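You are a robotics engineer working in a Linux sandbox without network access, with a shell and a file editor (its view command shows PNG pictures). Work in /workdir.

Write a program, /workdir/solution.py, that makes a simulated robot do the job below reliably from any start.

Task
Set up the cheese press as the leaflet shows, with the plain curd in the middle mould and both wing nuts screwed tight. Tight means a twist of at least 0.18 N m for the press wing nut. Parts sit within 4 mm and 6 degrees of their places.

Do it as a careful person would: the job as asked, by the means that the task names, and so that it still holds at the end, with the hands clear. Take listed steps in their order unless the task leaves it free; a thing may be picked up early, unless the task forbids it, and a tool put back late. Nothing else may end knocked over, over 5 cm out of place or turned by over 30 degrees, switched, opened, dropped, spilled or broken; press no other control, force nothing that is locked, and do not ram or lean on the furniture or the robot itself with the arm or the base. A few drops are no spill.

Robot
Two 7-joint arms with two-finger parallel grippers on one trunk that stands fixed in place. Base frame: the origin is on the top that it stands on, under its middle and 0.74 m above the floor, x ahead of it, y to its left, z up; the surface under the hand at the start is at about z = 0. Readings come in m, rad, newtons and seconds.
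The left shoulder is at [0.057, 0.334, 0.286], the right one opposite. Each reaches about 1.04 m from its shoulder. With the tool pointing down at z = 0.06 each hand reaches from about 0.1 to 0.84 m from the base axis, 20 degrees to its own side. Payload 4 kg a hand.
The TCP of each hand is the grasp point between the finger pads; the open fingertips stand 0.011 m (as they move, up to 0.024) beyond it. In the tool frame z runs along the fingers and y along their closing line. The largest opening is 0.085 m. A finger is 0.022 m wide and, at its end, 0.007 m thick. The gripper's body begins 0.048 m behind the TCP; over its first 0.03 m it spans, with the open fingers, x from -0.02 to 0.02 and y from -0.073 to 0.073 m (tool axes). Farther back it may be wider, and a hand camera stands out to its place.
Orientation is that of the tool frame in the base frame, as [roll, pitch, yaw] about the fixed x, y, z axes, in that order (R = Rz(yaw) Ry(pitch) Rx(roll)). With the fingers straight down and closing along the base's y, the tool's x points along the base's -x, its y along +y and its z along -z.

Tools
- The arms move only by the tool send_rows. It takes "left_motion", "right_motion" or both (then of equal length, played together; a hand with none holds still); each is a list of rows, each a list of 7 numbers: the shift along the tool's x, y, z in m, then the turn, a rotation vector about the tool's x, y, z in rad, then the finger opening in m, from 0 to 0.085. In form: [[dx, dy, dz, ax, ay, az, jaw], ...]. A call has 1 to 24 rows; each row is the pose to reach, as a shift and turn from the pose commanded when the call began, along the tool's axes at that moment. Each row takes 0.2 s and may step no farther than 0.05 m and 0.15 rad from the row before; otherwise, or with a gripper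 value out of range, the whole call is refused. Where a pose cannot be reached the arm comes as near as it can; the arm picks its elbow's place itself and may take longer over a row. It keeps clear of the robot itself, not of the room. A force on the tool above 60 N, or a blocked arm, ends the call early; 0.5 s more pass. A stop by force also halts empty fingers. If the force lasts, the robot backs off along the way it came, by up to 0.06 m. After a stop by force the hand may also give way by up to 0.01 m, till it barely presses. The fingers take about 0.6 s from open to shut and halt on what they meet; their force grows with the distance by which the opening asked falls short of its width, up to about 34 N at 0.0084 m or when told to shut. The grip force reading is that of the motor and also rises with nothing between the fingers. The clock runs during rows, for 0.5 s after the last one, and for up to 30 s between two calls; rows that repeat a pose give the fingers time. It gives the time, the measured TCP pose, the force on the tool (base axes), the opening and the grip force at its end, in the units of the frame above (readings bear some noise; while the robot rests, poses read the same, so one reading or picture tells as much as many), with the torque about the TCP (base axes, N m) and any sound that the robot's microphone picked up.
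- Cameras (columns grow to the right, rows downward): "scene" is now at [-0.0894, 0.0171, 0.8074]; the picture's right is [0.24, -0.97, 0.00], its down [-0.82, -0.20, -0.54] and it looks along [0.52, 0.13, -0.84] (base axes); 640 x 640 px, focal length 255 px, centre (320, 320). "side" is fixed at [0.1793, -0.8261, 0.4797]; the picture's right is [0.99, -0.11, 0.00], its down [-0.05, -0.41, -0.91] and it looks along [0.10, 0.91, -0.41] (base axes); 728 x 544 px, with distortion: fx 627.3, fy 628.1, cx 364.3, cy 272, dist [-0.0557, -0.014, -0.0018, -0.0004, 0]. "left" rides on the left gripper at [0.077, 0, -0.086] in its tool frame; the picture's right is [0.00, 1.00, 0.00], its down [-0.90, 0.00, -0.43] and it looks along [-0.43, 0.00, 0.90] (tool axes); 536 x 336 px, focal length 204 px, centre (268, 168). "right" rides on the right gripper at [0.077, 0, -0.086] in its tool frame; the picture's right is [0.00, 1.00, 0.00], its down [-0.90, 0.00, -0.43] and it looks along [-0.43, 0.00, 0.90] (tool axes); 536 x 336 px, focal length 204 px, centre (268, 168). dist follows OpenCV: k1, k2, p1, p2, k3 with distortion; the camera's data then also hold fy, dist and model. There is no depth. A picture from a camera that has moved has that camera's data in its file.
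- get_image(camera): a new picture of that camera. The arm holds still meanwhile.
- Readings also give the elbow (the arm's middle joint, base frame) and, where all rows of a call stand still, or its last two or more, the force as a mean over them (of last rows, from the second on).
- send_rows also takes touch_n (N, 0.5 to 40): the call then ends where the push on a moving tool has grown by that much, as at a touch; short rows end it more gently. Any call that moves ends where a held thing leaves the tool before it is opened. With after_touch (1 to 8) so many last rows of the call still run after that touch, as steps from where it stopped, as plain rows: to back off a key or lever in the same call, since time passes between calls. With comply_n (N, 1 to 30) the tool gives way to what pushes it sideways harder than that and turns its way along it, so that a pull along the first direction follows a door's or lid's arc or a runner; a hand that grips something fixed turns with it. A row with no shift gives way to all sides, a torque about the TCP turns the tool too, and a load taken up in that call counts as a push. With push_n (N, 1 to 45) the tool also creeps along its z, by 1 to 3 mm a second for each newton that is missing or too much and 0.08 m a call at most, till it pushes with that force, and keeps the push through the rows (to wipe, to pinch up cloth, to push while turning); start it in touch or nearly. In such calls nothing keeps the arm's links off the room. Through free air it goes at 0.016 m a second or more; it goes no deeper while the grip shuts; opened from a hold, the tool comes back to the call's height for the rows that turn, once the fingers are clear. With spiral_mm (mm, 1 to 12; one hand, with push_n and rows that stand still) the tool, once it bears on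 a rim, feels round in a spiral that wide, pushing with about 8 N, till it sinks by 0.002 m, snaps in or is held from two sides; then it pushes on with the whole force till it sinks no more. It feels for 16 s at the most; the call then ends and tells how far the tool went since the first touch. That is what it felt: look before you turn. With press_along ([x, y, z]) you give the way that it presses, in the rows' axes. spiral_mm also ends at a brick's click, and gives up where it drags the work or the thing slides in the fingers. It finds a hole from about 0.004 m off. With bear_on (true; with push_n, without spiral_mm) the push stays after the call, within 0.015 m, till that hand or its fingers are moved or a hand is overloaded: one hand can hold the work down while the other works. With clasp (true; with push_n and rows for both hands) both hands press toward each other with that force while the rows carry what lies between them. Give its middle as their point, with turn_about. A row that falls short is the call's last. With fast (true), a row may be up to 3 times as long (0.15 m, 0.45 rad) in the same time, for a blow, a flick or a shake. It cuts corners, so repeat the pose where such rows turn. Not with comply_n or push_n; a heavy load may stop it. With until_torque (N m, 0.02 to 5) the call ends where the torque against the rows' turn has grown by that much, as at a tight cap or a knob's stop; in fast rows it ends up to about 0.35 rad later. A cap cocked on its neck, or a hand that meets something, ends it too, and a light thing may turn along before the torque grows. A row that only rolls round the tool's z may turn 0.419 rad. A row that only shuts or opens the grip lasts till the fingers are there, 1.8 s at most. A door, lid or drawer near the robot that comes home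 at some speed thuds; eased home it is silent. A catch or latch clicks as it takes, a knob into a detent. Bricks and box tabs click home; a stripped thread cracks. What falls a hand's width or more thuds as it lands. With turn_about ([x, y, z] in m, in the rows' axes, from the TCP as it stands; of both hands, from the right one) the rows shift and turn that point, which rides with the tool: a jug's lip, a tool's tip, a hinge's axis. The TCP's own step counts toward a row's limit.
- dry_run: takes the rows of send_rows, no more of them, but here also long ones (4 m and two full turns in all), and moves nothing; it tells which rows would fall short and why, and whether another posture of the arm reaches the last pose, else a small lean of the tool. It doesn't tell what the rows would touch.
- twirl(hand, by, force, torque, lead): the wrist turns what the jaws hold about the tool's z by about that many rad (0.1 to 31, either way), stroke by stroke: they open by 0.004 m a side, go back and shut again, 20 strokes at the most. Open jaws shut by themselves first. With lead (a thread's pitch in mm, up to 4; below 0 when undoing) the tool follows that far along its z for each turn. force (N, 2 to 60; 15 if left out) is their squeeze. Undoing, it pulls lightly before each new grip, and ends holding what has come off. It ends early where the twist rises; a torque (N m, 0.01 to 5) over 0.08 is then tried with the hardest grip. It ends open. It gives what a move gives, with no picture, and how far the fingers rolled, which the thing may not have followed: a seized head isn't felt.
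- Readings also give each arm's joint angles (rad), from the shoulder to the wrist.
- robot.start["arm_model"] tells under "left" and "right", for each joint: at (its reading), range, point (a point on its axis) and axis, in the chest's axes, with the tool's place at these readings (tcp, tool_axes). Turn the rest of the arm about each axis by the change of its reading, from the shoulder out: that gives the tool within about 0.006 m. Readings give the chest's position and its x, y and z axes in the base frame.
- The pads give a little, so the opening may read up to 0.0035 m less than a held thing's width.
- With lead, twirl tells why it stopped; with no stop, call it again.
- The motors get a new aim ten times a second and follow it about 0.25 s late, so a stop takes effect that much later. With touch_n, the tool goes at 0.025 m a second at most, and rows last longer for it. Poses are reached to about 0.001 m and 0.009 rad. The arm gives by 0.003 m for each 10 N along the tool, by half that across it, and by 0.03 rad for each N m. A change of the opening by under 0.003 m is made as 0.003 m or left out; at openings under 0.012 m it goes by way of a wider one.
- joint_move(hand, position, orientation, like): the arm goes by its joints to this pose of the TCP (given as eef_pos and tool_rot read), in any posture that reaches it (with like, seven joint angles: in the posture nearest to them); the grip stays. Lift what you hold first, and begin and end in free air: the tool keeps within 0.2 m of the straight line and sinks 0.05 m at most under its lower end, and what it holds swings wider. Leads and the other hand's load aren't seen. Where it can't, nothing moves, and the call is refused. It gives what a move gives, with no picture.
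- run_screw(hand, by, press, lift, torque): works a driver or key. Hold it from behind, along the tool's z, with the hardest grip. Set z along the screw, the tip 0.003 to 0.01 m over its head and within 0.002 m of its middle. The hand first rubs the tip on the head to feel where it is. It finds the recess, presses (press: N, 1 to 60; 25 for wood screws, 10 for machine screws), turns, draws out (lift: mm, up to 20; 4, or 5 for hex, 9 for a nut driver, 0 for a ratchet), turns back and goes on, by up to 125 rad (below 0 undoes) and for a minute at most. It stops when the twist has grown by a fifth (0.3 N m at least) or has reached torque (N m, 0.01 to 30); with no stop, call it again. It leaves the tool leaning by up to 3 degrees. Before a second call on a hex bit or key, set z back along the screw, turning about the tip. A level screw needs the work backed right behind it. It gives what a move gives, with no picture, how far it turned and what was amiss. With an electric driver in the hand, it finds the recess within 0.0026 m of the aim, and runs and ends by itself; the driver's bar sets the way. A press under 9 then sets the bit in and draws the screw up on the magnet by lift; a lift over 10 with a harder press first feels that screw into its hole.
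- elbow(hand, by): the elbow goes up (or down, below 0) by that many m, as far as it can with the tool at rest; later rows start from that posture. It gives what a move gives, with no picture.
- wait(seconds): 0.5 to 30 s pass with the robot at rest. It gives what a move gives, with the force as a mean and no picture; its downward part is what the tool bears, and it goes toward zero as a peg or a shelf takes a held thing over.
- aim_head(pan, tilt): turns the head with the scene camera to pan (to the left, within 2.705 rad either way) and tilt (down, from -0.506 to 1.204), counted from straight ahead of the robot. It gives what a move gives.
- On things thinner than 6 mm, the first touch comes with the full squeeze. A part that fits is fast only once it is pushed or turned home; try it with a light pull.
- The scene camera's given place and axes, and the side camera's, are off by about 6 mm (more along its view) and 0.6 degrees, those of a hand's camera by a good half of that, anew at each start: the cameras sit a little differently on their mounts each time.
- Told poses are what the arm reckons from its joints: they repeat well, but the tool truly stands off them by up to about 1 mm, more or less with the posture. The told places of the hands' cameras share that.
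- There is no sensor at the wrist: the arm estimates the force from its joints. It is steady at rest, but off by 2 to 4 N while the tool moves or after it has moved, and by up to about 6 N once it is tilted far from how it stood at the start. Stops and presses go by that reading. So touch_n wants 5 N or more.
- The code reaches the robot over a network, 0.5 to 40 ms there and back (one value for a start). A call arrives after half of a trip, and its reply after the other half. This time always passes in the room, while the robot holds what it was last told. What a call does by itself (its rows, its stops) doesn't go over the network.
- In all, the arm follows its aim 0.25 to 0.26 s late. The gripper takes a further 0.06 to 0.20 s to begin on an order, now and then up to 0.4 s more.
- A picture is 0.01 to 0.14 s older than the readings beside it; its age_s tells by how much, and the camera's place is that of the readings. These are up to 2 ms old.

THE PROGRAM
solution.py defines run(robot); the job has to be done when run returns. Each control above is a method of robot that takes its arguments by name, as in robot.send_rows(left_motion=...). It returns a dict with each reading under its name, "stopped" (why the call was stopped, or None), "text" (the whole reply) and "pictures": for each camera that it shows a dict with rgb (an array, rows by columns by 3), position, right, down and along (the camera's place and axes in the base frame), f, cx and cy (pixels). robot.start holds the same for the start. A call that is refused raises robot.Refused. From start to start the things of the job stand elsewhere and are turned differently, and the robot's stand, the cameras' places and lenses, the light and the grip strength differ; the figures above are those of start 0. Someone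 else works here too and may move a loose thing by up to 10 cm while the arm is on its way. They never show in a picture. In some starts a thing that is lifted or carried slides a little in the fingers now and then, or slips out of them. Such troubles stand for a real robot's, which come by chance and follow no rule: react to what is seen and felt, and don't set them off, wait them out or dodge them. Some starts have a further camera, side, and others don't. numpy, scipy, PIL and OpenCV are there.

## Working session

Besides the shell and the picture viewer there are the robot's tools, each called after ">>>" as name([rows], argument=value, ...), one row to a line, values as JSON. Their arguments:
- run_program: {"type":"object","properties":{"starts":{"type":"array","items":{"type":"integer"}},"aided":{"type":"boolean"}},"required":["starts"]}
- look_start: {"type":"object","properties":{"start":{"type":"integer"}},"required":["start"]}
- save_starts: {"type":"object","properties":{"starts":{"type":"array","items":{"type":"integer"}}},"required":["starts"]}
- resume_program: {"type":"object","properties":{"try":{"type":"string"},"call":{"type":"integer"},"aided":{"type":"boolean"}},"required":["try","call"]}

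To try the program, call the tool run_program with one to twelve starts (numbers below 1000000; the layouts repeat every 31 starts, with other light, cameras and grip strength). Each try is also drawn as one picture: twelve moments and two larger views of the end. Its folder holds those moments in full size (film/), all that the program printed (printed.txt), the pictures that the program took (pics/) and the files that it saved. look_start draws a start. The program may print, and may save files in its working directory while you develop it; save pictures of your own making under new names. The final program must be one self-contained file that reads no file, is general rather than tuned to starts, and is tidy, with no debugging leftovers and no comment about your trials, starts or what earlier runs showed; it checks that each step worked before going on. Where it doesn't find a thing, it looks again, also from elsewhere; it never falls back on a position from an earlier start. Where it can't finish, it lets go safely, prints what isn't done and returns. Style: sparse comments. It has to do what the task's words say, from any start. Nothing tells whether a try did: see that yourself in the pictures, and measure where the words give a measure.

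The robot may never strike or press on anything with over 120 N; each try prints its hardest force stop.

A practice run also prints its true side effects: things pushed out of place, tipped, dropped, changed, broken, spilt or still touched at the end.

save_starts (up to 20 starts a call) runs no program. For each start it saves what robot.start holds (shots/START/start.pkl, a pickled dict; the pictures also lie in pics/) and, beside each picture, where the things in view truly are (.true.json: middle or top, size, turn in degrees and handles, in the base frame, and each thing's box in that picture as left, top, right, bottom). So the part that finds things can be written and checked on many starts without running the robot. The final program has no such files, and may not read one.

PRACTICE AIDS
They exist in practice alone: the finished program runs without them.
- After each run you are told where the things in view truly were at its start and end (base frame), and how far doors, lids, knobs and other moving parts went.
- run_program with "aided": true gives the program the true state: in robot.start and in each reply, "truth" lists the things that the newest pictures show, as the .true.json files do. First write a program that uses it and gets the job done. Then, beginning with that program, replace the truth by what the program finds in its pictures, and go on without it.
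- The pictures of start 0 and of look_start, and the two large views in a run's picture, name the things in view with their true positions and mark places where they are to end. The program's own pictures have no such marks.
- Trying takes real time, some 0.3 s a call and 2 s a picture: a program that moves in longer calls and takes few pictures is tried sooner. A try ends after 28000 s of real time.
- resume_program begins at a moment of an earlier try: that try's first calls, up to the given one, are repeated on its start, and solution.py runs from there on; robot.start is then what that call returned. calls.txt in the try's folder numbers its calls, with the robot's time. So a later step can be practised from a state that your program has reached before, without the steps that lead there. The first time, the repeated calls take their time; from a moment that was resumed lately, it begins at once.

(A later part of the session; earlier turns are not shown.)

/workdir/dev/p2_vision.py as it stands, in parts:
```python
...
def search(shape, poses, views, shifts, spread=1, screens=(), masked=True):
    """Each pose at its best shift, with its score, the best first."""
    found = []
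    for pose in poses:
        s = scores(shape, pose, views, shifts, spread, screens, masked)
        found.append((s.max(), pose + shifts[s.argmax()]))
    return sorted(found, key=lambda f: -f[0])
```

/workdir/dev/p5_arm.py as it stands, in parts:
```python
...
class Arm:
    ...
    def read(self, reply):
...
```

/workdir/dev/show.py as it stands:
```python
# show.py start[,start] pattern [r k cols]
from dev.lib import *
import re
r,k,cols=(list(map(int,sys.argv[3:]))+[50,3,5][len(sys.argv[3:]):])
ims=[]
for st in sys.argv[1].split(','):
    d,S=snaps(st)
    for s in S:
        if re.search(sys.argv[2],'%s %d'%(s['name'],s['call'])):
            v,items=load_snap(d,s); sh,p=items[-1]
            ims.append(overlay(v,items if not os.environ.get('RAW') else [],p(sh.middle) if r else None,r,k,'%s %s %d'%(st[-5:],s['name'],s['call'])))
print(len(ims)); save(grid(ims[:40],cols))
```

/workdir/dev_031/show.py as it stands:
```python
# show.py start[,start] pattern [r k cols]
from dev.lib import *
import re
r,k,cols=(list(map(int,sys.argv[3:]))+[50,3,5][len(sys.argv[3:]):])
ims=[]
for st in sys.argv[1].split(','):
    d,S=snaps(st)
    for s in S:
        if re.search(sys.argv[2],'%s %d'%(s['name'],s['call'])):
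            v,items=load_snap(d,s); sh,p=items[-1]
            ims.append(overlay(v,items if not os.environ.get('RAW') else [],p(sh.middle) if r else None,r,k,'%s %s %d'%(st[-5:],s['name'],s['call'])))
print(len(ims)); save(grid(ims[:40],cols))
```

View /workdir/runs/034_start2031/film.png

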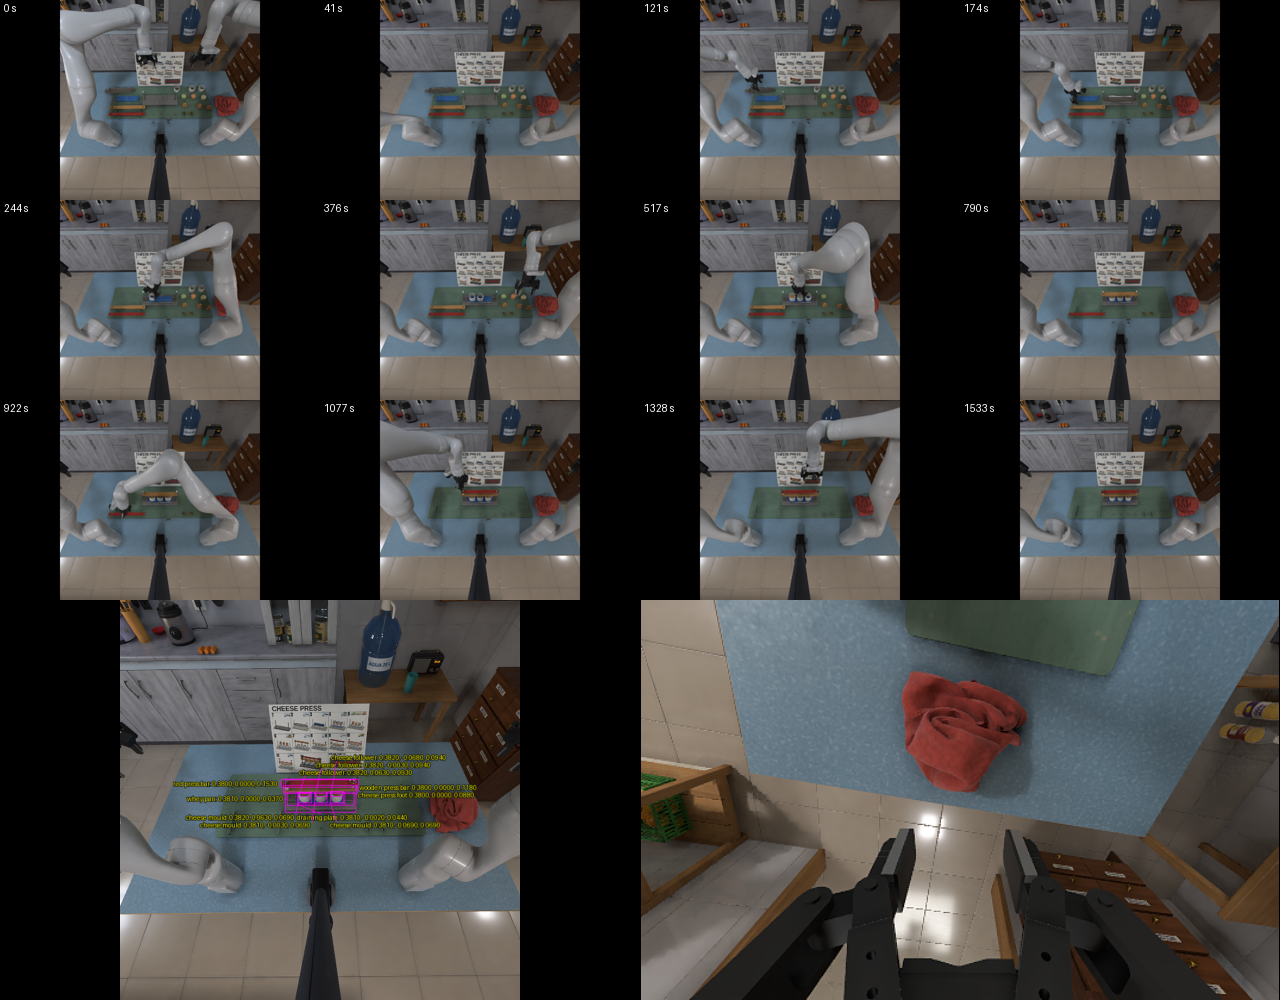

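```bash
cd /workdir && RAW=1 ./py dev/show.py 2031 '^nut (963|1036|1150|1067)|seat wing nut 948' 45 4 4; for s in 2031 2043 1034 2029 2033 2035 2036 2037 2038 2041; do echo -n "$s: "; grep -E "on rod|turned|  nut " runs/034_start$s/log.txt | sed -E 's/.*on rod (True|False) \[ *[-0-9.]+ +[-0-9.]+ +([-0-9.]+) *\].*/r\2/; s/.*turned \[ *[-0-9.]+ +[-0-9.]+ +([-0-9.]+) *\].*/t\1/; s/.* z ([0-9.]+) .*/z\1/' | tr '\n' ' '; echo -n " | "; awk '/  nut /{if(t)printf "%s ",t; t=""} /stroke/{t=$6} END{print t}' runs/034_start$s/log.txt; done
```

```text
11
2031: r-1.24 t-1.84 z157.6 r-2.61 t-3.31 z157.0 z158.4 z155.6 z153.8 z155.9  | 8.2 0.2 5.6 0.3
2043: r-1.83 t-2.43 z157.0 r-2.42 t-3.02 z155.9 z158.2 z154.7 z154.1 z150.3  | 7.3 11.4 3.4 0.2
1034: r-1.56 t-2.16 z159.0 r-2.25 t-3.05 z158.0 z159.3 z158.7 z153.5 z150.1  | 9.2 11.0 1.5 0.1
2029: r-1.49 t-1.69 z158.1 r-1.72 t-2.62 z160.2 z159.0 z159.5 z154.6 z151.6  | 8.2 11.2 2.5 0.1
2033: r-1.63 t-2.23 z158.6 r-2.6 t-3.2 z158.6 z159.0 z157.0 z154.4 z147.5  | 8.2 11.2 2.5 0.1
2035: r-1.63 t-2.13 z159.0 r-2.75 t-3.35 z157.4 z158.5 z156.0 z153.9 z147.0  | 8.3 11.2 2.4 0.2
2036: r-1.6 t-2.1 z157.3 r-1.5 t-2.4 z157.5 z158.0 z157.2 z154.0 z150.9  | 7.2 11.3 3.5 0.2
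2037: r-1.39 t-1.99 z158.1 r-1.83 t-2.43 z158.1 z158.0 z158.3 z153.5 z151.6  | 8.2 11.2 0.5 0.2
2038: r-0.95 t-1.95 z158.4 r-2.11 t-2.41 z156.7 z157.6 z157.3 z153.7 z150.6  | 7.2 11.4 3.5 0.2
2041: r-1.53 t-2.03 z158.5 r-1.15 t-2.05 z159.0 z158.1 z157.8 z153.1 z151.4  | 8.2 11.2 2.5 0.1
```

View /workdir/pics/a.png

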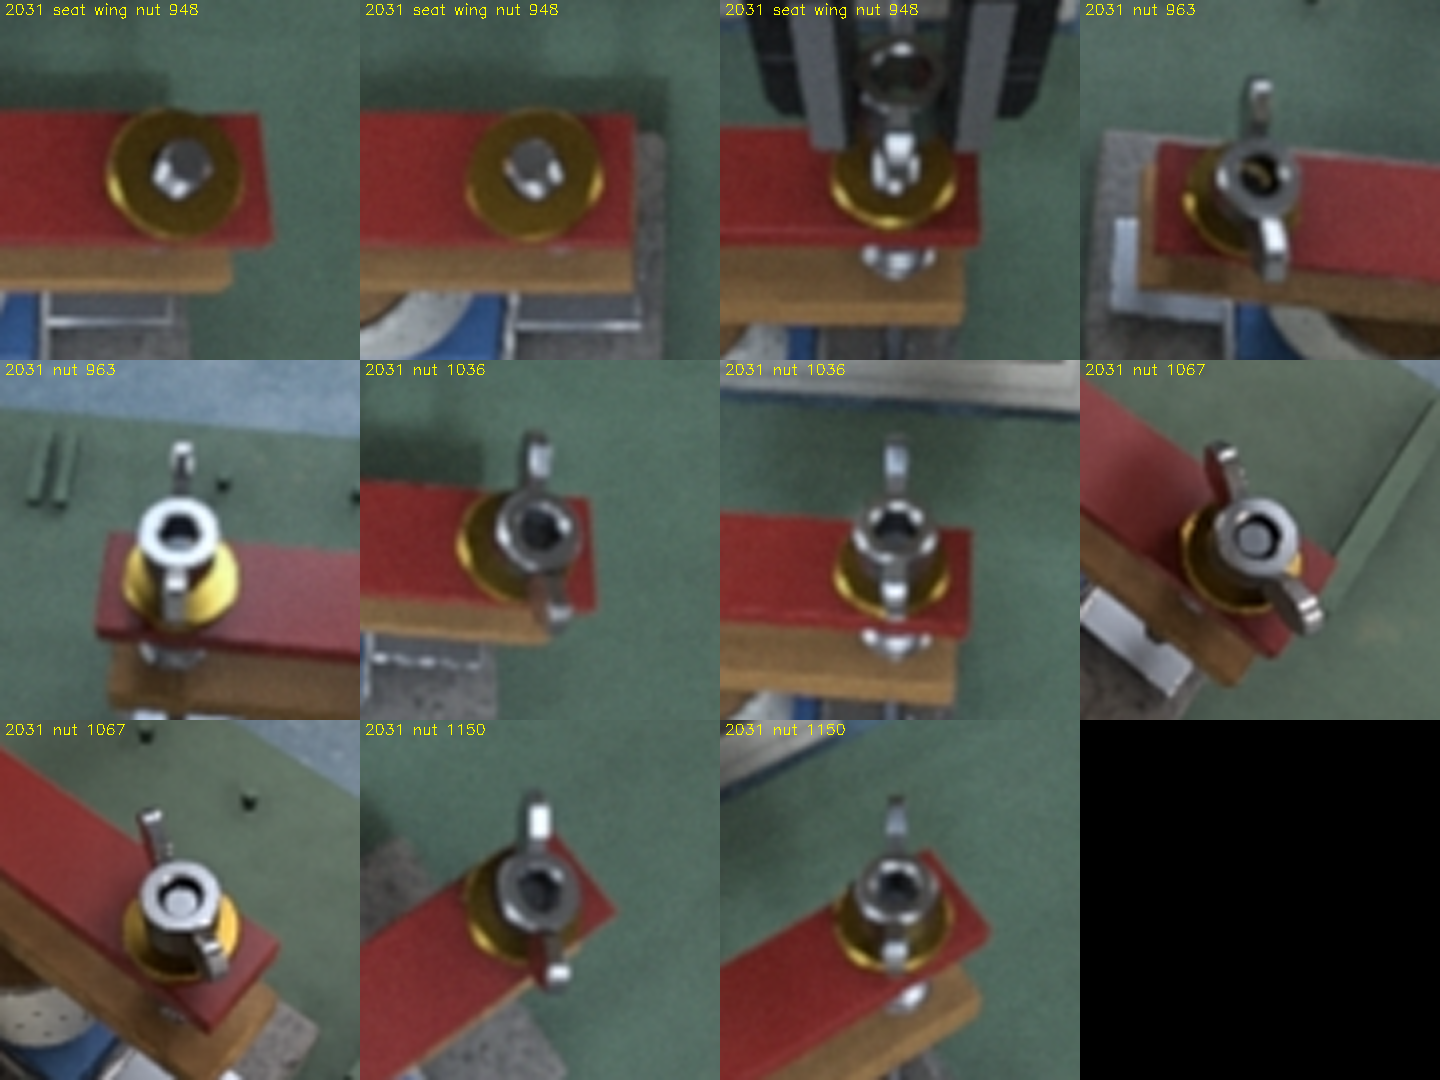

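```bash
cd /workdir && sed -n 40,182p runs/034_start2039/log.txt | grep -vE "steady|there [0-9]|stock|dry " | sed -E 's/ +/ /g' | cut -c1-140 | head -120
```

```text
 167 == mould [ 0. 0. 12.]
 170 plan right cost 2.2 lean 15 [ 0.49 -0.21 0.05] [0.72 1.91 0.54 1.38]
 176 seen mould 0.79 moved [ 0.14 -0.2 -0.3 ] z 8.1 tilt 0.2
 183 grip 50.8 [-0.54 0.21 -0.09] F 19.5 jaw 47.0
 195 in hand 0.64 0.70 [-0.31 -0.05 -0.4 -2.79] [-3.39 -0.1 2.04 1.59] w 50.0
 195 seat [ 0.98 -0.25 0.7 ] -0.00 support [0.74 0.72 0.67]
 200 settle 4 [ 0.08 -0. 0.22 0.08 -0. 0.22]
 201 enter True [-0.3 0.42 4.33] depth 4.0 release 0.0 [ 0.2 1.7 -0.2]
 213 in hand 0.62 0.72 [ 0.13 -0.11 -0.16 -0.33] [-3.05 -0.02 2.36 4.07] w 50.0
 213 seat [ 0.78 -0.59 0.52] -0.00 support [0.74 0.68 0.64]
 217 settle 3 [ 0.02 0.12 -0.08 0.02 0.12 -0.08]
 218 enter True [-0.09 0.62 3.92] depth 4.0 release 0.0 [-0.6 0.6 0.6]
 221 spiral [ 1.11 -2.68 2.12]
 222 down [-0.5 0.4 1.92] [-1.3 1.3 0.2]
 230 placed [ 2.2 -2.07 -0.19] yaw -0.01 tilt 1.5 judge 0.45
 230 == mould [-66. 0. 12.]
 231 plan right cost 2.9 lean 13 [ 0.53 -0.34 0.05] [0.82 1.64 0.86 1.01]
 239 seen mould 0.59 moved [-0.08 -0.27 -0.06] z 5.7 tilt 12.6
 246 grip 50.8 [-0.38 0.21 0.06] F 19.4 jaw 47.0
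 260 in hand 0.76 0.76 [ 0.11 -0.03 0.13 -0.21] [ 0.15 -0.04 0.08 -0.16] w 50.8
 260 seat [-0.62 -0.65 1.01] 0.00 support [0.47 0.56 0.65]
 261 settle 0 [ 0.08 -0.12 -0.64 0.08 -0.12 -0.64]
 262 enter True [0.46 0.82 3.06] depth 4.0 release 0.0 [0.7 0.4 0.2]
 276 in hand 0.76 0.77 [ 0. 0. -0.02 -0.29] [ 0.04 -0.01 -0.07 -0.24] w 50.4
 276 seat [-0.62 -0.92 1.25] 0.00 support [0.46 0.53 0.64]
 277 settle 0 [-0.11 -0.16 -0.15 -0.11 -0.16 -0.15]
 278 enter True [0.05 0.06 2.95] depth 4.0 release 0.0 [ 1.2 -0.4 1.3]
 281 spiral [ 1.25 -4.24 -2.25]
 281 down [ 0. 0. -2.25] [2.5 1.3 6.7]
 289 placed [ 1.3 -4.21 -1.26] yaw -0.00 tilt 0.3 judge 0.67
 289 TROUBLE the mould does not sit right [(0.0853, 0.0), (0.0853, 0.0)]
 296 plan left cost 6.4 lean 15 [0.38 0.03 0.09] [0.63 1.89 0.65 1.43]
 302 seen mould 0.62 moved [ 1.62 2.52 -1.3 ] z 47.1 tilt 10.9
 309 grip 51.6 [0.41 0.2 0.2 ] F 22.8 jaw 47.0
 324 in hand 0.47 0.68 [ 1.69 -0.02 -1.16 1.84] [ 1.55 -0.1 -1.1 10.38] w 51.6
 324 seat [ 0.02 0.85 -0.32] -0.00 support [0.46 0.5 0.41]
 326 settle 1 [ 0.2 -0.18 0.24 0.2 -0.18 0.24]
 327 enter True [0.25 0.39 5.44] depth 4.0 release 0.0 [ 0. -0.2 0.7]
 328 enter True [0.35 0.29 5.34] depth 4.0 release 0.0 [ 1.2 -0.8 0.5]
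 344 in hand 0.73 0.70 [-0.07 0.09 0.27 0.39] [ 1.14 -0.2 -1.06 1.77] w 51.2
 344 seat [ 0.15 1. -0.39] -0.00 support [0.43 0.45 0.37]
 346 settle 1 [-0.16 -0.16 0.13 -0.16 -0.16 0.13]
 347 enter True [ 0.14 -0.01 3.63] depth 4.0 release 0.0 [ 0.8 2. -0.6]
 350 spiral [ 1.34 1.89 -1.27]
 350 down [ 0. 0. -1.27] [-2.6 -0.4 6.9]
 358 placed [ 0.89 1.61 -0.21] yaw -0.00 tilt 0.1 judge 0.70
 358 == chilli curd [0. 0. 4.]
 360 plan right cost 2.1 lean 0 [ 0.37 -0.26 0.04] [0.59 2.27 0.45 1.15]
 366 seen chilli curd 0.92 moved [ 0.22 -0.32 -0.54] z 7.7 tilt 0.1
 378 grip 38.8 [ 0.08 -0.4 -0.09] F 2.2 jaw 39.0
 390 in hand 0.67 0.65 [-0.43 -0.12 0.31 -0.46] [-1.12 -0.01 1.16 -0.14] w 38.4
 390 seat [0.82 1.34 0.24] -0.00 support [0.88 0.89 0.79]
 392 settle 1 [-0.29 -0.24 -0.44 -0.29 -0.24 -0.44]
 393 enter False [-0.44 -0.15 30.76] depth 39.0 release 27.0 [-0.1 -0.5 0. ]
 394 down [-0.04 0.05 26.56] [ 0.5 -0.7 0.4]
 402 placed [-0.51 0.24 -1.2 ] yaw -0.00 tilt 0.3 judge 0.69
 402 == plain curd [0. 0. 4.]
 403 plan right cost 2.2 lean 0 [ 0.39 -0.34 0.04] [0.62 2.22 0.47 0.12]
 413 seen plain curd 0.67 moved [-0.3 0.5 2.07] z 6.3 tilt 19.4
 413 TROUBLE the plain curd lies otherwise than it seemed [(0.0853, 0.1), (0.0853, 0.1)]
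 419 plan right cost 4.1 lean 12 [ 0.4 -0.34 0.04] [0.68 2.05 0.64 0.66]
 426 seen plain curd 0.70 moved [0.3 0.15 0.65] z 7.0 tilt 19.6
 445 grip 38.4 [-0.45 -0.39 0.18] F 2.1 jaw 38.2
 457 in hand 0.48 0.55 [ 0.45 0. 0.2 -1.82] [ 9.28 0.05 14.07 0.23] w 38.0
 457 seat [-0.07 0.84 0.12] -0.00 support [0.56 0.6 0.6 ]
 458 settle 0 [-0.06 0.13 0.81 -0.06 0.13 0.81]
 459 enter False [ 0.14 -0.16 30.01] depth 39.0 release 28.5 [ 1.7 0.5 -0.4]
 460 down [ 0.34 -0.06 28.81] [ 1.9 0.1 -0.3]
 468 placed [0.16 3.1 0.42] yaw -0.00 tilt 0.1 judge 0.55
 468 == herb curd [0. 0. 4.]
 469 plan right cost 2.1 lean 0 [ 0.4 -0.11 0.04] [ 0.68 1.98 0.6 -1.88]
 478 seen herb curd 0.80 moved [ 0.29 -0.02 0.38] z 8.4 tilt 0.1
 490 grip 39.6 [-0.04 -0.24 0.35] F 1.2 jaw 39.0
 502 in hand 0.53 0.52 [-0.46 -0.14 0.46 -1.17] [-3.27 -0.04 3.09 -0.09] w 39.2
 502 seat [ 1.43 -0.28 0.24] -0.00 support [0.79 0.88 0.73]
 503 settle 0 [ 0.18 -0.04 0.66 0.18 -0.04 0.66]
 504 enter False [-0.08 -0.12 30.76] depth 39.0 release 26.5 [ 0.8 1.4 -0.2]
 505 down [ 0.22 0.18 26.36] [ 0.6 1.3 -1.4]
 513 placed [ 0.39 -0.43 -0.68] yaw 0.00 tilt 0.6 judge 0.56
 513 == follower [ 0. 0. 30.]
 515 plan left cost 2.2 lean 15 [0.5 0.02 0.05] [0.87 1.51 0.81 1.56]
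 522 seen follower 0.88 moved [-0.6 -0.36 0. ] z 7.9 tilt 0.2
 529 grip 19.6 [ 0.53 -0.37 0.43] F 40.1 jaw 11.0
 544 in hand 0.72 0.72 [-0.18 0.1 -0.21 -0.26] [-0.57 0.02 0.35 -0.39] w 19.6
 544 seat [-0.6 1.03 -0.22] -0.00 support [0.78 0.88 0.76]
 545 settle 0 [-0.17 0.26 -0.12 -0.17 0.26 -0.12]
 546 enter False [ 0.35 -0.37 5.37] depth 13.0 release 0.0 [ 1.1 -0.1 0.2]
 547 down [ 0.55 -0.07 -1.73] [ 0.2 -0.7 2.7]
 555 placed [ 0.01 -1.41 2.03] yaw 0.00 tilt 1.7 judge 0.73
 555 == follower [ 0. 0. 30.]
 556 plan left cost 2.2 lean 15 [ 0.13 -0.14 0.04] [0.8 1.74 0.66 1.55]
 562 seen follower 0.76 moved [-1.04 0.46 0.04] z 0.1 tilt 0.2
 569 grip 19.6 [ 0.1 -0.06 0.5 ] F 31.1 jaw 11.0
 582 in hand 0.74 0.74 [ 0.18 0.09 -0.58 -0.44] [ 0.18 0.04 -0.53 -0.39] w 19.6
 582 seat [-0.48 1.17 -0.4 ] -0.00 support [0.65 0.57 0.65]
 583 settle 0 [ 0.2 -0.16 -0.05 0.2 -0.16 -0.05]
 584 enter True [ 0.79 -0.32 13.95] depth 13.0 release 0.0 [0.1 0.1 1.5]
 598 in hand 0.75 0.75 [ 0.17 0. -0.28 -0.22] [ 0.35 -0.02 -0.58 -0.19] w 19.6
 598 seat [-0.66 1.45 -0.43] 0.00 support [0.68 0.59 0.68]
 600 settle 1 [ 0.05 -0.31 0.32 0.05 -0.31 0.32]
 601 enter True [ 0.61 -0.51 14.1 ] depth 13.0 release 0.5 [-0.7 -1.2 1.4]
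 602 enter True [ 0.21 -0.11 14. ] depth 13.0 release 0.5 [0.7 0.1 1.3]
 605 stop stopped in row 3 (left hand): it sank and bears again, or is held from two sides; the commanded pose is now the measured one [0.2 
 605 TROUBLE stopped in row 3 (left hand): it sank and bears again, or is held from two sides; the commanded pose is now the measured one [(
 611 set down [ 0.13 -0.14 0.02]
 612 plan left cost 2.2 lean 15 [ 0.12 -0.14 0.05] [ 0.69 2.01 0.48 -1.43]
 618 seen follower 0.73 moved [-0.29 0.64 -5.93] z -0.6 tilt 0.2
 625 grip 20.0 [ 0.65 0.07 -0.11] F 32.3 jaw 11.0
 636 in hand 0.69 0.70 [-0.09 -0.15 0.44 -0.33] [-2.31 -0.08 3.77 6.12] w 20.0
 636 seat [-0.83 0.31 -0.4 ] 0.00 support [0.63 0.63 0.6 ]
 637 settle 0 [-0.13 0.1 0.2 -0.13 0.1 0.2 ]
 638 enter True [-0.19 -0.22 12.89] depth 13.0 release 0.0 [ 1.2 -0.3 1.2]
 650 in hand 0.67 0.69 [ 0.03 -0. 0.06 -0.31] [ 2.23 -0.21 -5.05 3.66] w 20.0
 650 seat [-0.67 0.55 -0.21] 0.00 support [0.61 0.63 0.6 ]
 651 settle 0 [0. 0.23 0.45 0. 0.23 0.45]
 652 enter True [ 0.37 -0.44 12.47] depth 13.0 release 0.0 [-0.4 0. 0.8]
 655 stop stopped in row 3 (left hand): it sank and bears again, or is held from two sides; the commanded pose is now the measured one [-0.7
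 655 TROUBLE stopped in row 3 (left hand): it sank and bears again, or is held from two sides; the commanded pose is now the measured one [(
```

```bash
cd /workdir && sed -n 4,16p runs/034_start2028/log.txt | cut -c1-160; sed -n '60,82p' runs/034_start2028/calls.txt | cut -c1-120; ./py dev/show.py 2028 'seat whey|placed whey' 0 1 3
```

```text
  42 == whey pan [ 0.  0. 24.]
  45   plan left cost 10.0 lean 15 [0.49 0.26 0.03] [0.76 1.9  0.52 1.49]
  51   seen whey pan 0.84 moved [ 0.56 -0.08 -1.4 ] z 7.7 tilt 0.8
  51   there 0.80 support 0.86
  56   there 0.77 support 0.84
  58   grip 61.9 [-0.07 -0.28 -0.23] F 22.4 jaw 53.0
  69   in hand 0.57 0.70 [-0.05  0.3   1.27  0.67] [-5.46  0.03 10.39  6.2 ] w 62.6
  69   seat [0.9  0.66 0.26] -0.11 support [0.71 0.72 0.29]
  71    stop stopped in row 2 (left hand): the held thing left the tool; the commanded pose is now the measured one [-0.7  1.6 -0.2] [-0.09 -0.27  0.06]
  79   placed [ 0.05  1.23 42.27] yaw 0.14 tilt 0.9 judge 0.20
  79   TROUBLE the whey pan does not sit right [(0.0853, 0.0), (0.0853, 0.1)]
 104 stock [('wooden ', 312, 270, 25, 0, 0.95), ('red bar', 253, 269, 24, 0, 0.88), ('drainin', 402, 361, 16, 0, 0.69), ('chilli ', 428, -281, 22, 0, 0.88), ('p
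 150 stock [('wooden ', 312, 270, 25, 0, 0.95), ('red bar', 253, 269, 24, 0, 0.88), ('drainin', 402, 361, 16, 0, 0.69), ('chilli ', 428, -281, 22, 0, 0.88), ('p
60 131.3 s send_rows
61 133.8 s send_rows
62 134.8 s wait
63 134.9 s get_image
64 136.5 s send_rows
65 137.5 s wait
66 137.6 s get_image
67 138.9 s send_rows
68 140.0 s wait
69 140.0 s get_image
70 141.0 s send_rows
71 141.6 s send_rows
72 142.5 s send_rows
73 143.3 s send_rows
74 144.5 s send_rows
75 145.6 s wait
76 145.6 s get_image
77 147.0 s send_rows
78 148.0 s wait
79 148.0 s get_image
80 151.7 s send_rows
81 152.7 s wait
82 152.8 s get_image
5
```

View /workdir/pics/a.png

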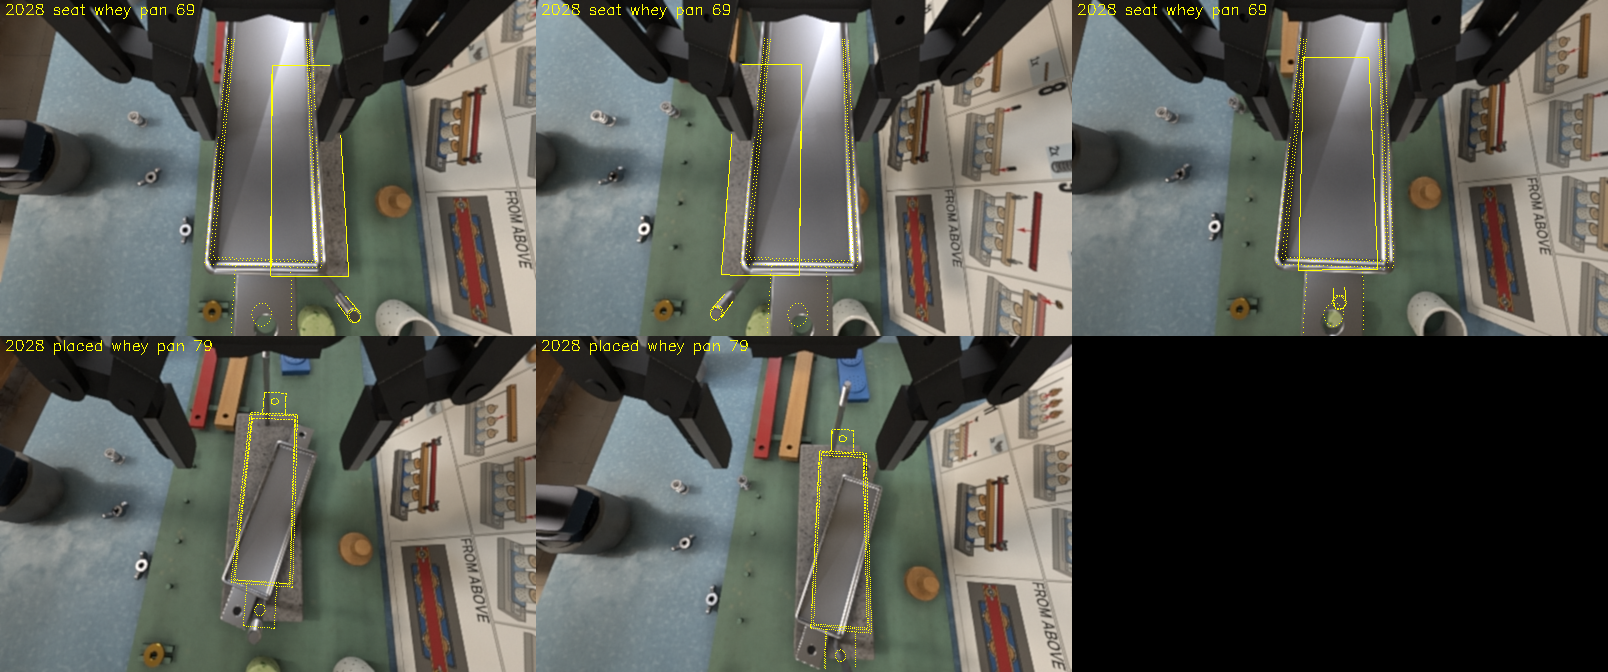

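```bash
cd /workdir && cat > /tmp/w/stat.py <<'E'
import re,glob,sys,collections,numpy as np
rows=[]
for f in sorted(glob.glob('runs/03[14]_start*/log.txt')):
    kind=None; L=open(f).read().split('\n'); st=f.split('start')[1][:4]; first=True
    for i,l in enumerate(L):
        m=re.search(r'== ([a-z ]+) \[',l)
        if m: kind=m.group(1)
        if ' grip ' in l: first=True; w0=float(l.split()[2])
        if 'left the tool' in l and 'stop ' in l: print('SLIP',st,kind,l.split()[0],'after:',L[i-1][5:22].strip())
        m=re.search(r'in hand ([\d.]+) ([\d.]+) \[(.*?)\] \[(.*?)\] w ([\d.]+)',l)
        if m and first:
            first=False; a,b=float(m.group(1)),float(m.group(2)); k=np.array(m.group(3).split(),float); s=np.array(m.group(4).split(),float)
            out='?'
            for l2 in L[i+1:i+9]:
                if 'in hand' in l2: out='FAIL'; break
                if ' down ' in l2 or 'pulled' in l2: out='ok'; break
                if 'TROUBLE' in l2 or 'placed' in l2: out='TRB'; break
            rows.append((kind,st,l.split()[0],a,b,k,s,float(m.group(5))-w0,out))
for kind in dict.fromkeys(r[0] for r in rows):
    R=[r for r in rows if r[0]==kind]; d=np.array([r[4]-r[3] for r in R])
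    print(kind,len(R),'fail',sum(r[-1]!='ok' for r in R),'a',np.percentile([r[3] for r in R],[5,50]).round(2),'b-a',np.percentile(d,[50,90]).round(2))
    for r in R:
        if r[4]-r[3]>0.045 or r[-1]!='ok': print('    ',r[1],r[2],r[3],r[4],r[6][[0,2,3]].round(1),'dw %.1f'%r[7],r[-1])
E
python /tmp/w/stat.py
```

```text
SLIP 1027 chilli curd 266 after: grip 40.0 [-0.2
SLIP 1027 plain curd 368 after: grip 40.0 [ 0.5
SLIP 1027 follower 586 after: grip 19.6 [-0.0
SLIP 1027 spring 789 after: grip 16.8 [ 0.3
SLIP 1028 plain curd 308 after: there 0.62
SLIP 1030 plain curd 319 after: grip 39.6 [ 0.2
SLIP 1032 chilli curd 263 after: grip 39.6 [0.08
SLIP 1035 herb curd 357 after: grip 40.0 [-0.1
SLIP 1035 herb curd 376 after: there 0.64
SLIP 1039 chilli curd 270 after: grip 40.0 [-0.0
SLIP 1039 plain curd 370 after: grip 40.0 [ 0.2
SLIP 1039 plain curd 426 after: grip 39.5 [ 0.4
SLIP 1039 wing nut 1039 after: there 0.52
SLIP 1039 wing nut 1063 after: there 0.24
SLIP 1039 wing nut 1216 after: there 0.42
SLIP 1039 wing nut 1240 after: there 0.48
SLIP 1039 wing nut 1322 after: there 0.37
SLIP 1047 follower 459 after: grip 19.5 [ 0.5
SLIP 1047 spring 669 after: grip 16.1 [ 0.3
SLIP 1051 plain curd 296 after: there 0.60
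SLIP 1034 whey pan 60 after: grip 62.1 [-0.3
SLIP 1034 mould 234 after: grip 51.6 [-0.5
SLIP 1034 plain curd 421 after: grip 38.4 [0.14
SLIP 2028 whey pan 71 after: seat [0.9  0.66
SLIP 2031 plain curd 369 after: grip 39.6 [0.09
SLIP 2031 herb curd 414 after: there 0.59 supp
SLIP 2033 plain curd 311 after: grip 40.0 [-0.3
SLIP 2036 plain curd 308 after: steady [11.9
SLIP 2036 wing nut 835 after: grip 15.6 [-0.2
SLIP 2037 plain curd 322 after: there 0.79 supp
SLIP 2037 plain curd 330 after: steady [1.2
SLIP 2037 plain curd 331 after: stop stopped i
SLIP 2038 plain curd 365 after: grip 40.0 [-0.2
SLIP 2043 chilli curd 265 after: grip 39.6 [-0.2
SLIP 2043 herb curd 370 after: grip 40.1 [-0.3
whey pan 23 fail 1 a [0.74 0.79] b-a [-0.01  0.01]
     2028 69 0.57 0.7 [-5.5 10.4  6.2] dw 0.7 TRB
draining plate 22 fail 0 a [0.67 0.72] b-a [0.   0.01]
mould 67 fail 3 a [0.67 0.75] b-a [0.   0.01]
     2039 195 0.64 0.7 [-3.4  2.   1.6] dw -0.8 FAIL
     2039 260 0.76 0.76 [ 0.2  0.1 -0.2] dw 0.0 FAIL
     2039 324 0.47 0.68 [ 1.6 -1.1 10.4] dw 0.0 FAIL
chilli curd 22 fail 0 a [0.56 0.65] b-a [0.01 0.04]
     2033 276 0.62 0.67 [ 3.4 15.2  0.2] dw 0.0 ok
plain curd 22 fail 0 a [0.46 0.58] b-a [0.01 0.05]
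     1030 366 0.32 0.62 [ 6.8 13.6  0.2] dw 0.0 ok
     2039 457 0.48 0.55 [ 9.3 14.1  0.2] dw -0.4 ok
     2043 333 0.48 0.53 [-5.   4.9  0.1] dw 0.0 ok
herb curd 22 fail 0 a [0.47 0.53] b-a [0.01 0.03]
     2035 372 0.6 0.66 [ 4.5 12.3  0.1] dw 0.0 ok
follower 73 fail 8 a [0.57 0.69] b-a [0.   0.04]
     1023 496 0.62 0.67 [-0.2  0.1  8.2] dw 0.0 ok
     1032 519 0.67 0.72 [ 1.6 -4.4  4.6] dw 0.0 ok
     2039 582 0.74 0.74 [ 0.2 -0.5 -0.4] dw 0.0 FAIL
     2039 636 0.69 0.7 [-2.3  3.8  6.1] dw 0.0 FAIL
     2039 687 0.65 0.64 [-1.8  3.3  7.4] dw 0.0 FAIL
     2039 741 0.58 0.57 [  6.6  -5.3 -11.2] dw -0.4 FAIL
     2039 800 0.67 0.68 [-0.7 -1.5  2.6] dw 0.0 FAIL
     2039 879 0.52 0.57 [2.  1.7 3.3] dw 0.0 ok
     2039 923 0.67 0.67 [-1.3  1.4  1.9] dw 0.0 FAIL
     2039 991 0.7 0.7 [ 0.8 -0.1 -1.9] dw 0.0 FAIL
     2039 1099 0.11 0.76 [11.8  4.6 -9.6] dw 0.0 FAIL
wooden bar 21 fail 0 a [0.91 0.93] b-a [0. 0.]
spring 41 fail 0 a [0.41 0.51] b-a [0.01 0.03]
     1028 652 0.51 0.57 [-6.6  9.7 -9.5] dw 0.0 ok
     1042 691 0.5 0.55 [  7.   -6.5 -11.9] dw 0.0 ok
red bar 21 fail 1 a [0.91 0.93] b-a [0.   0.01]
     2033 737 0.36 0.46 [  2.6 -11.1   0.4] dw 1.3 FAIL
washer 40 fail 3 a [0.68 0.78] b-a [0. 0.]
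     1028 738 0.76 0.75 [-1.9  3.  -2.7] dw 0.0 FAIL
     1038 722 0.78 0.78 [-3.2  4.6 -2.3] dw 0.0 FAIL
     2031 793 0.76 0.75 [-2.5  3.3 -1.5] dw 0.0 FAIL
wing nut 38 fail 0 a [0.33 0.43] b-a [0.   0.02]
     2043 1139 0.31 0.36 [-6.3  6.4  4.2] dw 0.0 ok
```

```bash
cd /workdir && ./py dev/show.py 2039 'placed mould (230|289|358)|see mould 302|seat follower (582|923)|seat mould 260' 80 2 6
```

```text
17
```

View /workdir/pics/a.png

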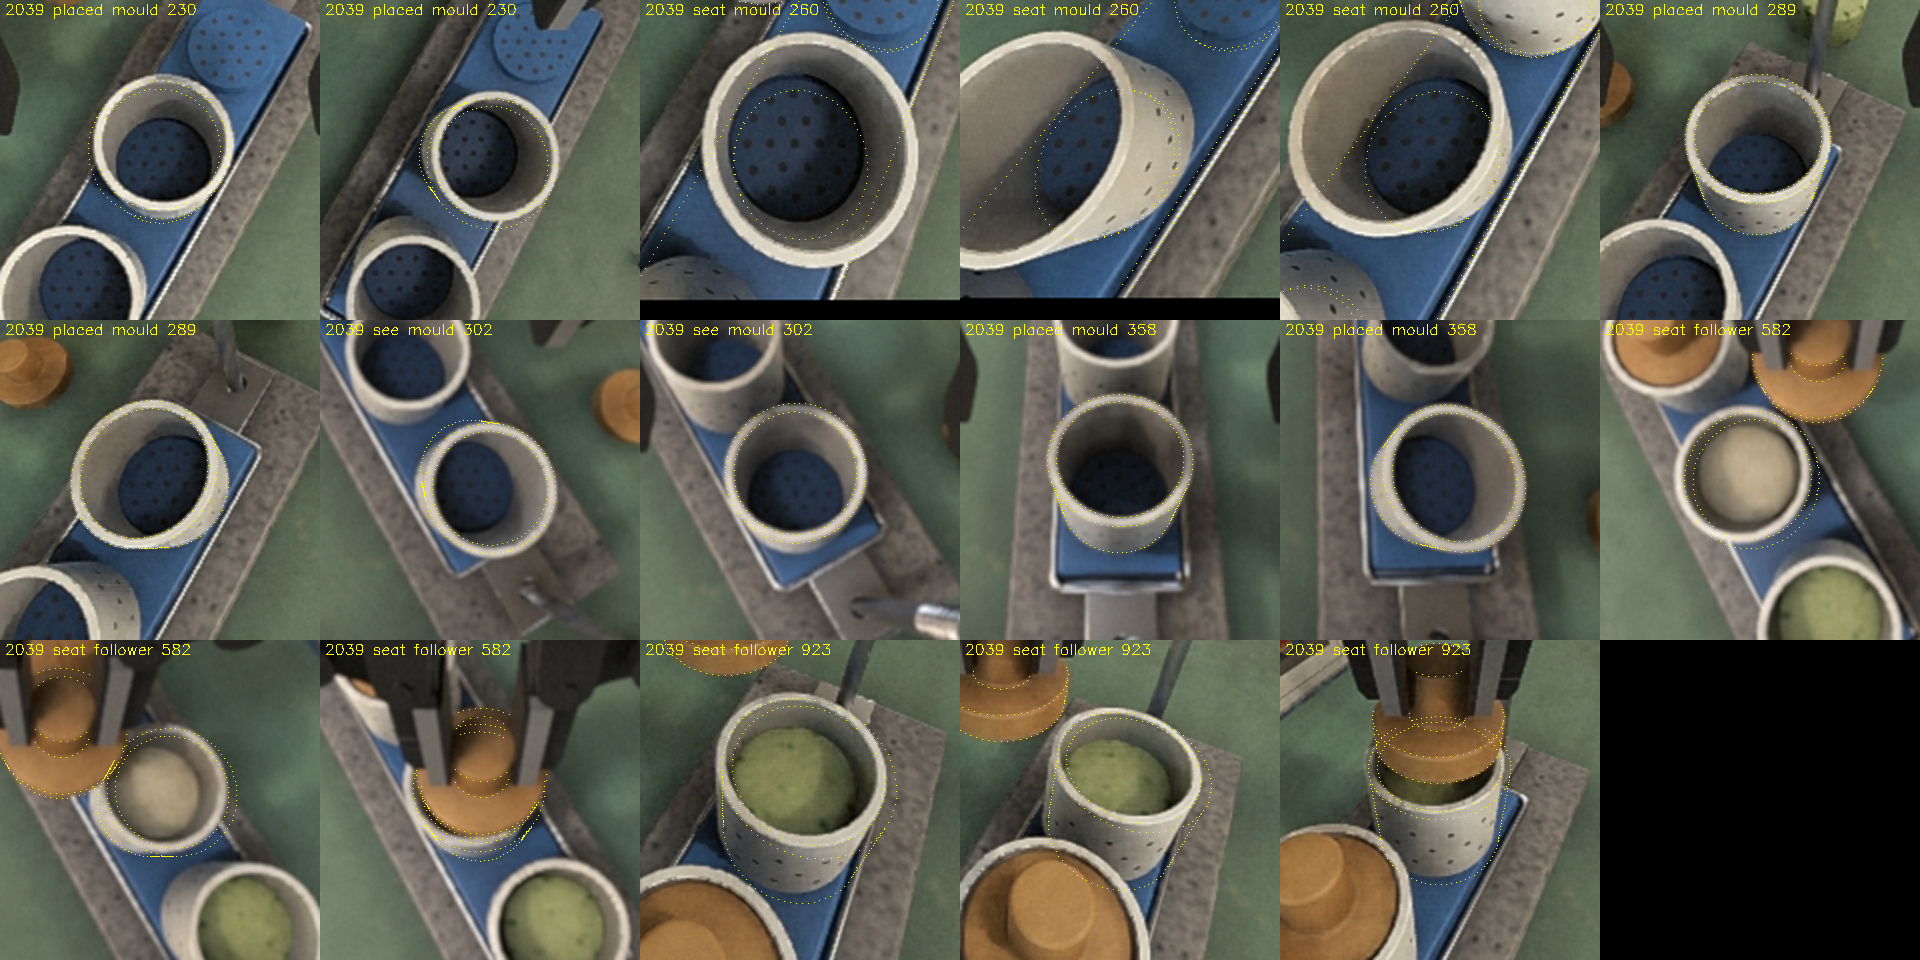

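```bash
cd /workdir && for p in 031:1027:586 031:1027:789 031:1047:459 031:1047:669 031:1034:60 031:1034:234 034:2036:835; do IFS=: read r s c <<< "$p"; echo "$s: $(grep -B1 -m1 -E "^ *$c +stop" runs/${r}_start$s/log.txt | sed -E 's/ +/ /g; s/stop stopped//; s/\[.*//; s/: the held.*//' | tr '\n' '|')"; done; ./sh 2033 "== red" 16; ls runs/034_start2031/state* | tail -3; sed -n '1050,1060p' runs/034_start2031/calls.txt | tr '\n' ';'
```

```text
1027:  583 grip 19.6 | 586  in row 9 (right hand)|
1027:  786 grip 16.8 | 789  in row 6 (right hand)|
1047:  457 grip 19.5 | 459  in row 4 (left hand)|
1047:  667 grip 16.1 | 669  in row 1 (right hand)|
1034: 
1034: 
2036:  832 grip 15.6 | 835  in row 5 (left hand)|
 710 == red bar [ 0. 0. 139.5]
 711 plan right cost 2.8 lean 15 [0.25 0.34 0.04] [1.03 1.14 0.76 0.13]
 718 seen red bar 0.92 moved [0.11 0.02 0.22] z 17.9 tilt 0.2
 725 grip 24.0 [ 0.27 -0.72 0.04] F 26.1 jaw 15.0
 753 enter True [-0.5 -0.35 22. ] depth 21.0 release 0.0 [-6.3 -1.6 1.5]
 772 enter True [-0.33 0.45 16.37] depth 21.0 release 0.0 [-4.1 3. -0.9]
 775 stop stopped in row 3 (right hand): it sank and bears again, or is held from two sides [-2.6 2.8 2.9] [-0.44 -0.26 -0.71]
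 775 TROUBLE stopped in row 3 (right hand): it sank and bears again, or is held from two sides 
 781 set down [0.25 0.32 0.03]
 784 plan left cost 5.7 lean 30 [0.25 0.32 0.05] [0.67 2.53 0.33 2.57]
 790 seen red bar 0.93 moved [-0.54 2.77 -8.49] z 18.5 tilt 0.2
 797 grip 24.0 [ 0.24 0.1 -0.03] F 24.0 jaw 15.0
 817 enter False [ 0.17 0.19 13.32] depth 21.0 release 0.0 [-0.7 -0.6 -0.9]
 819 down [ 0.17 -0.41 -0.58] [-0.7 -0.2 4.9]
 827 placed [ 0.42 -0.52 -0.12] yaw 0.19 tilt 3.8 judge 0.60
 827 == washer [128. 0. 147.5]
runs/034_start2031/state87.pkl
runs/034_start2031/state896.pkl
runs/034_start2031/state963.pkl
1050 1347.2 s wait;1051 1348.3 s wait;1052 1349.0 s send_rows;1053 1350.0 s wait;1054 1351.1 s wait;1055 1352.1 s wait;1056 1353.2 s send_rows;1057 1354.3 s wait;1058 1355.3 s wait;1059 1356.3 s wait;1060 1357.7 s send_rows;
```

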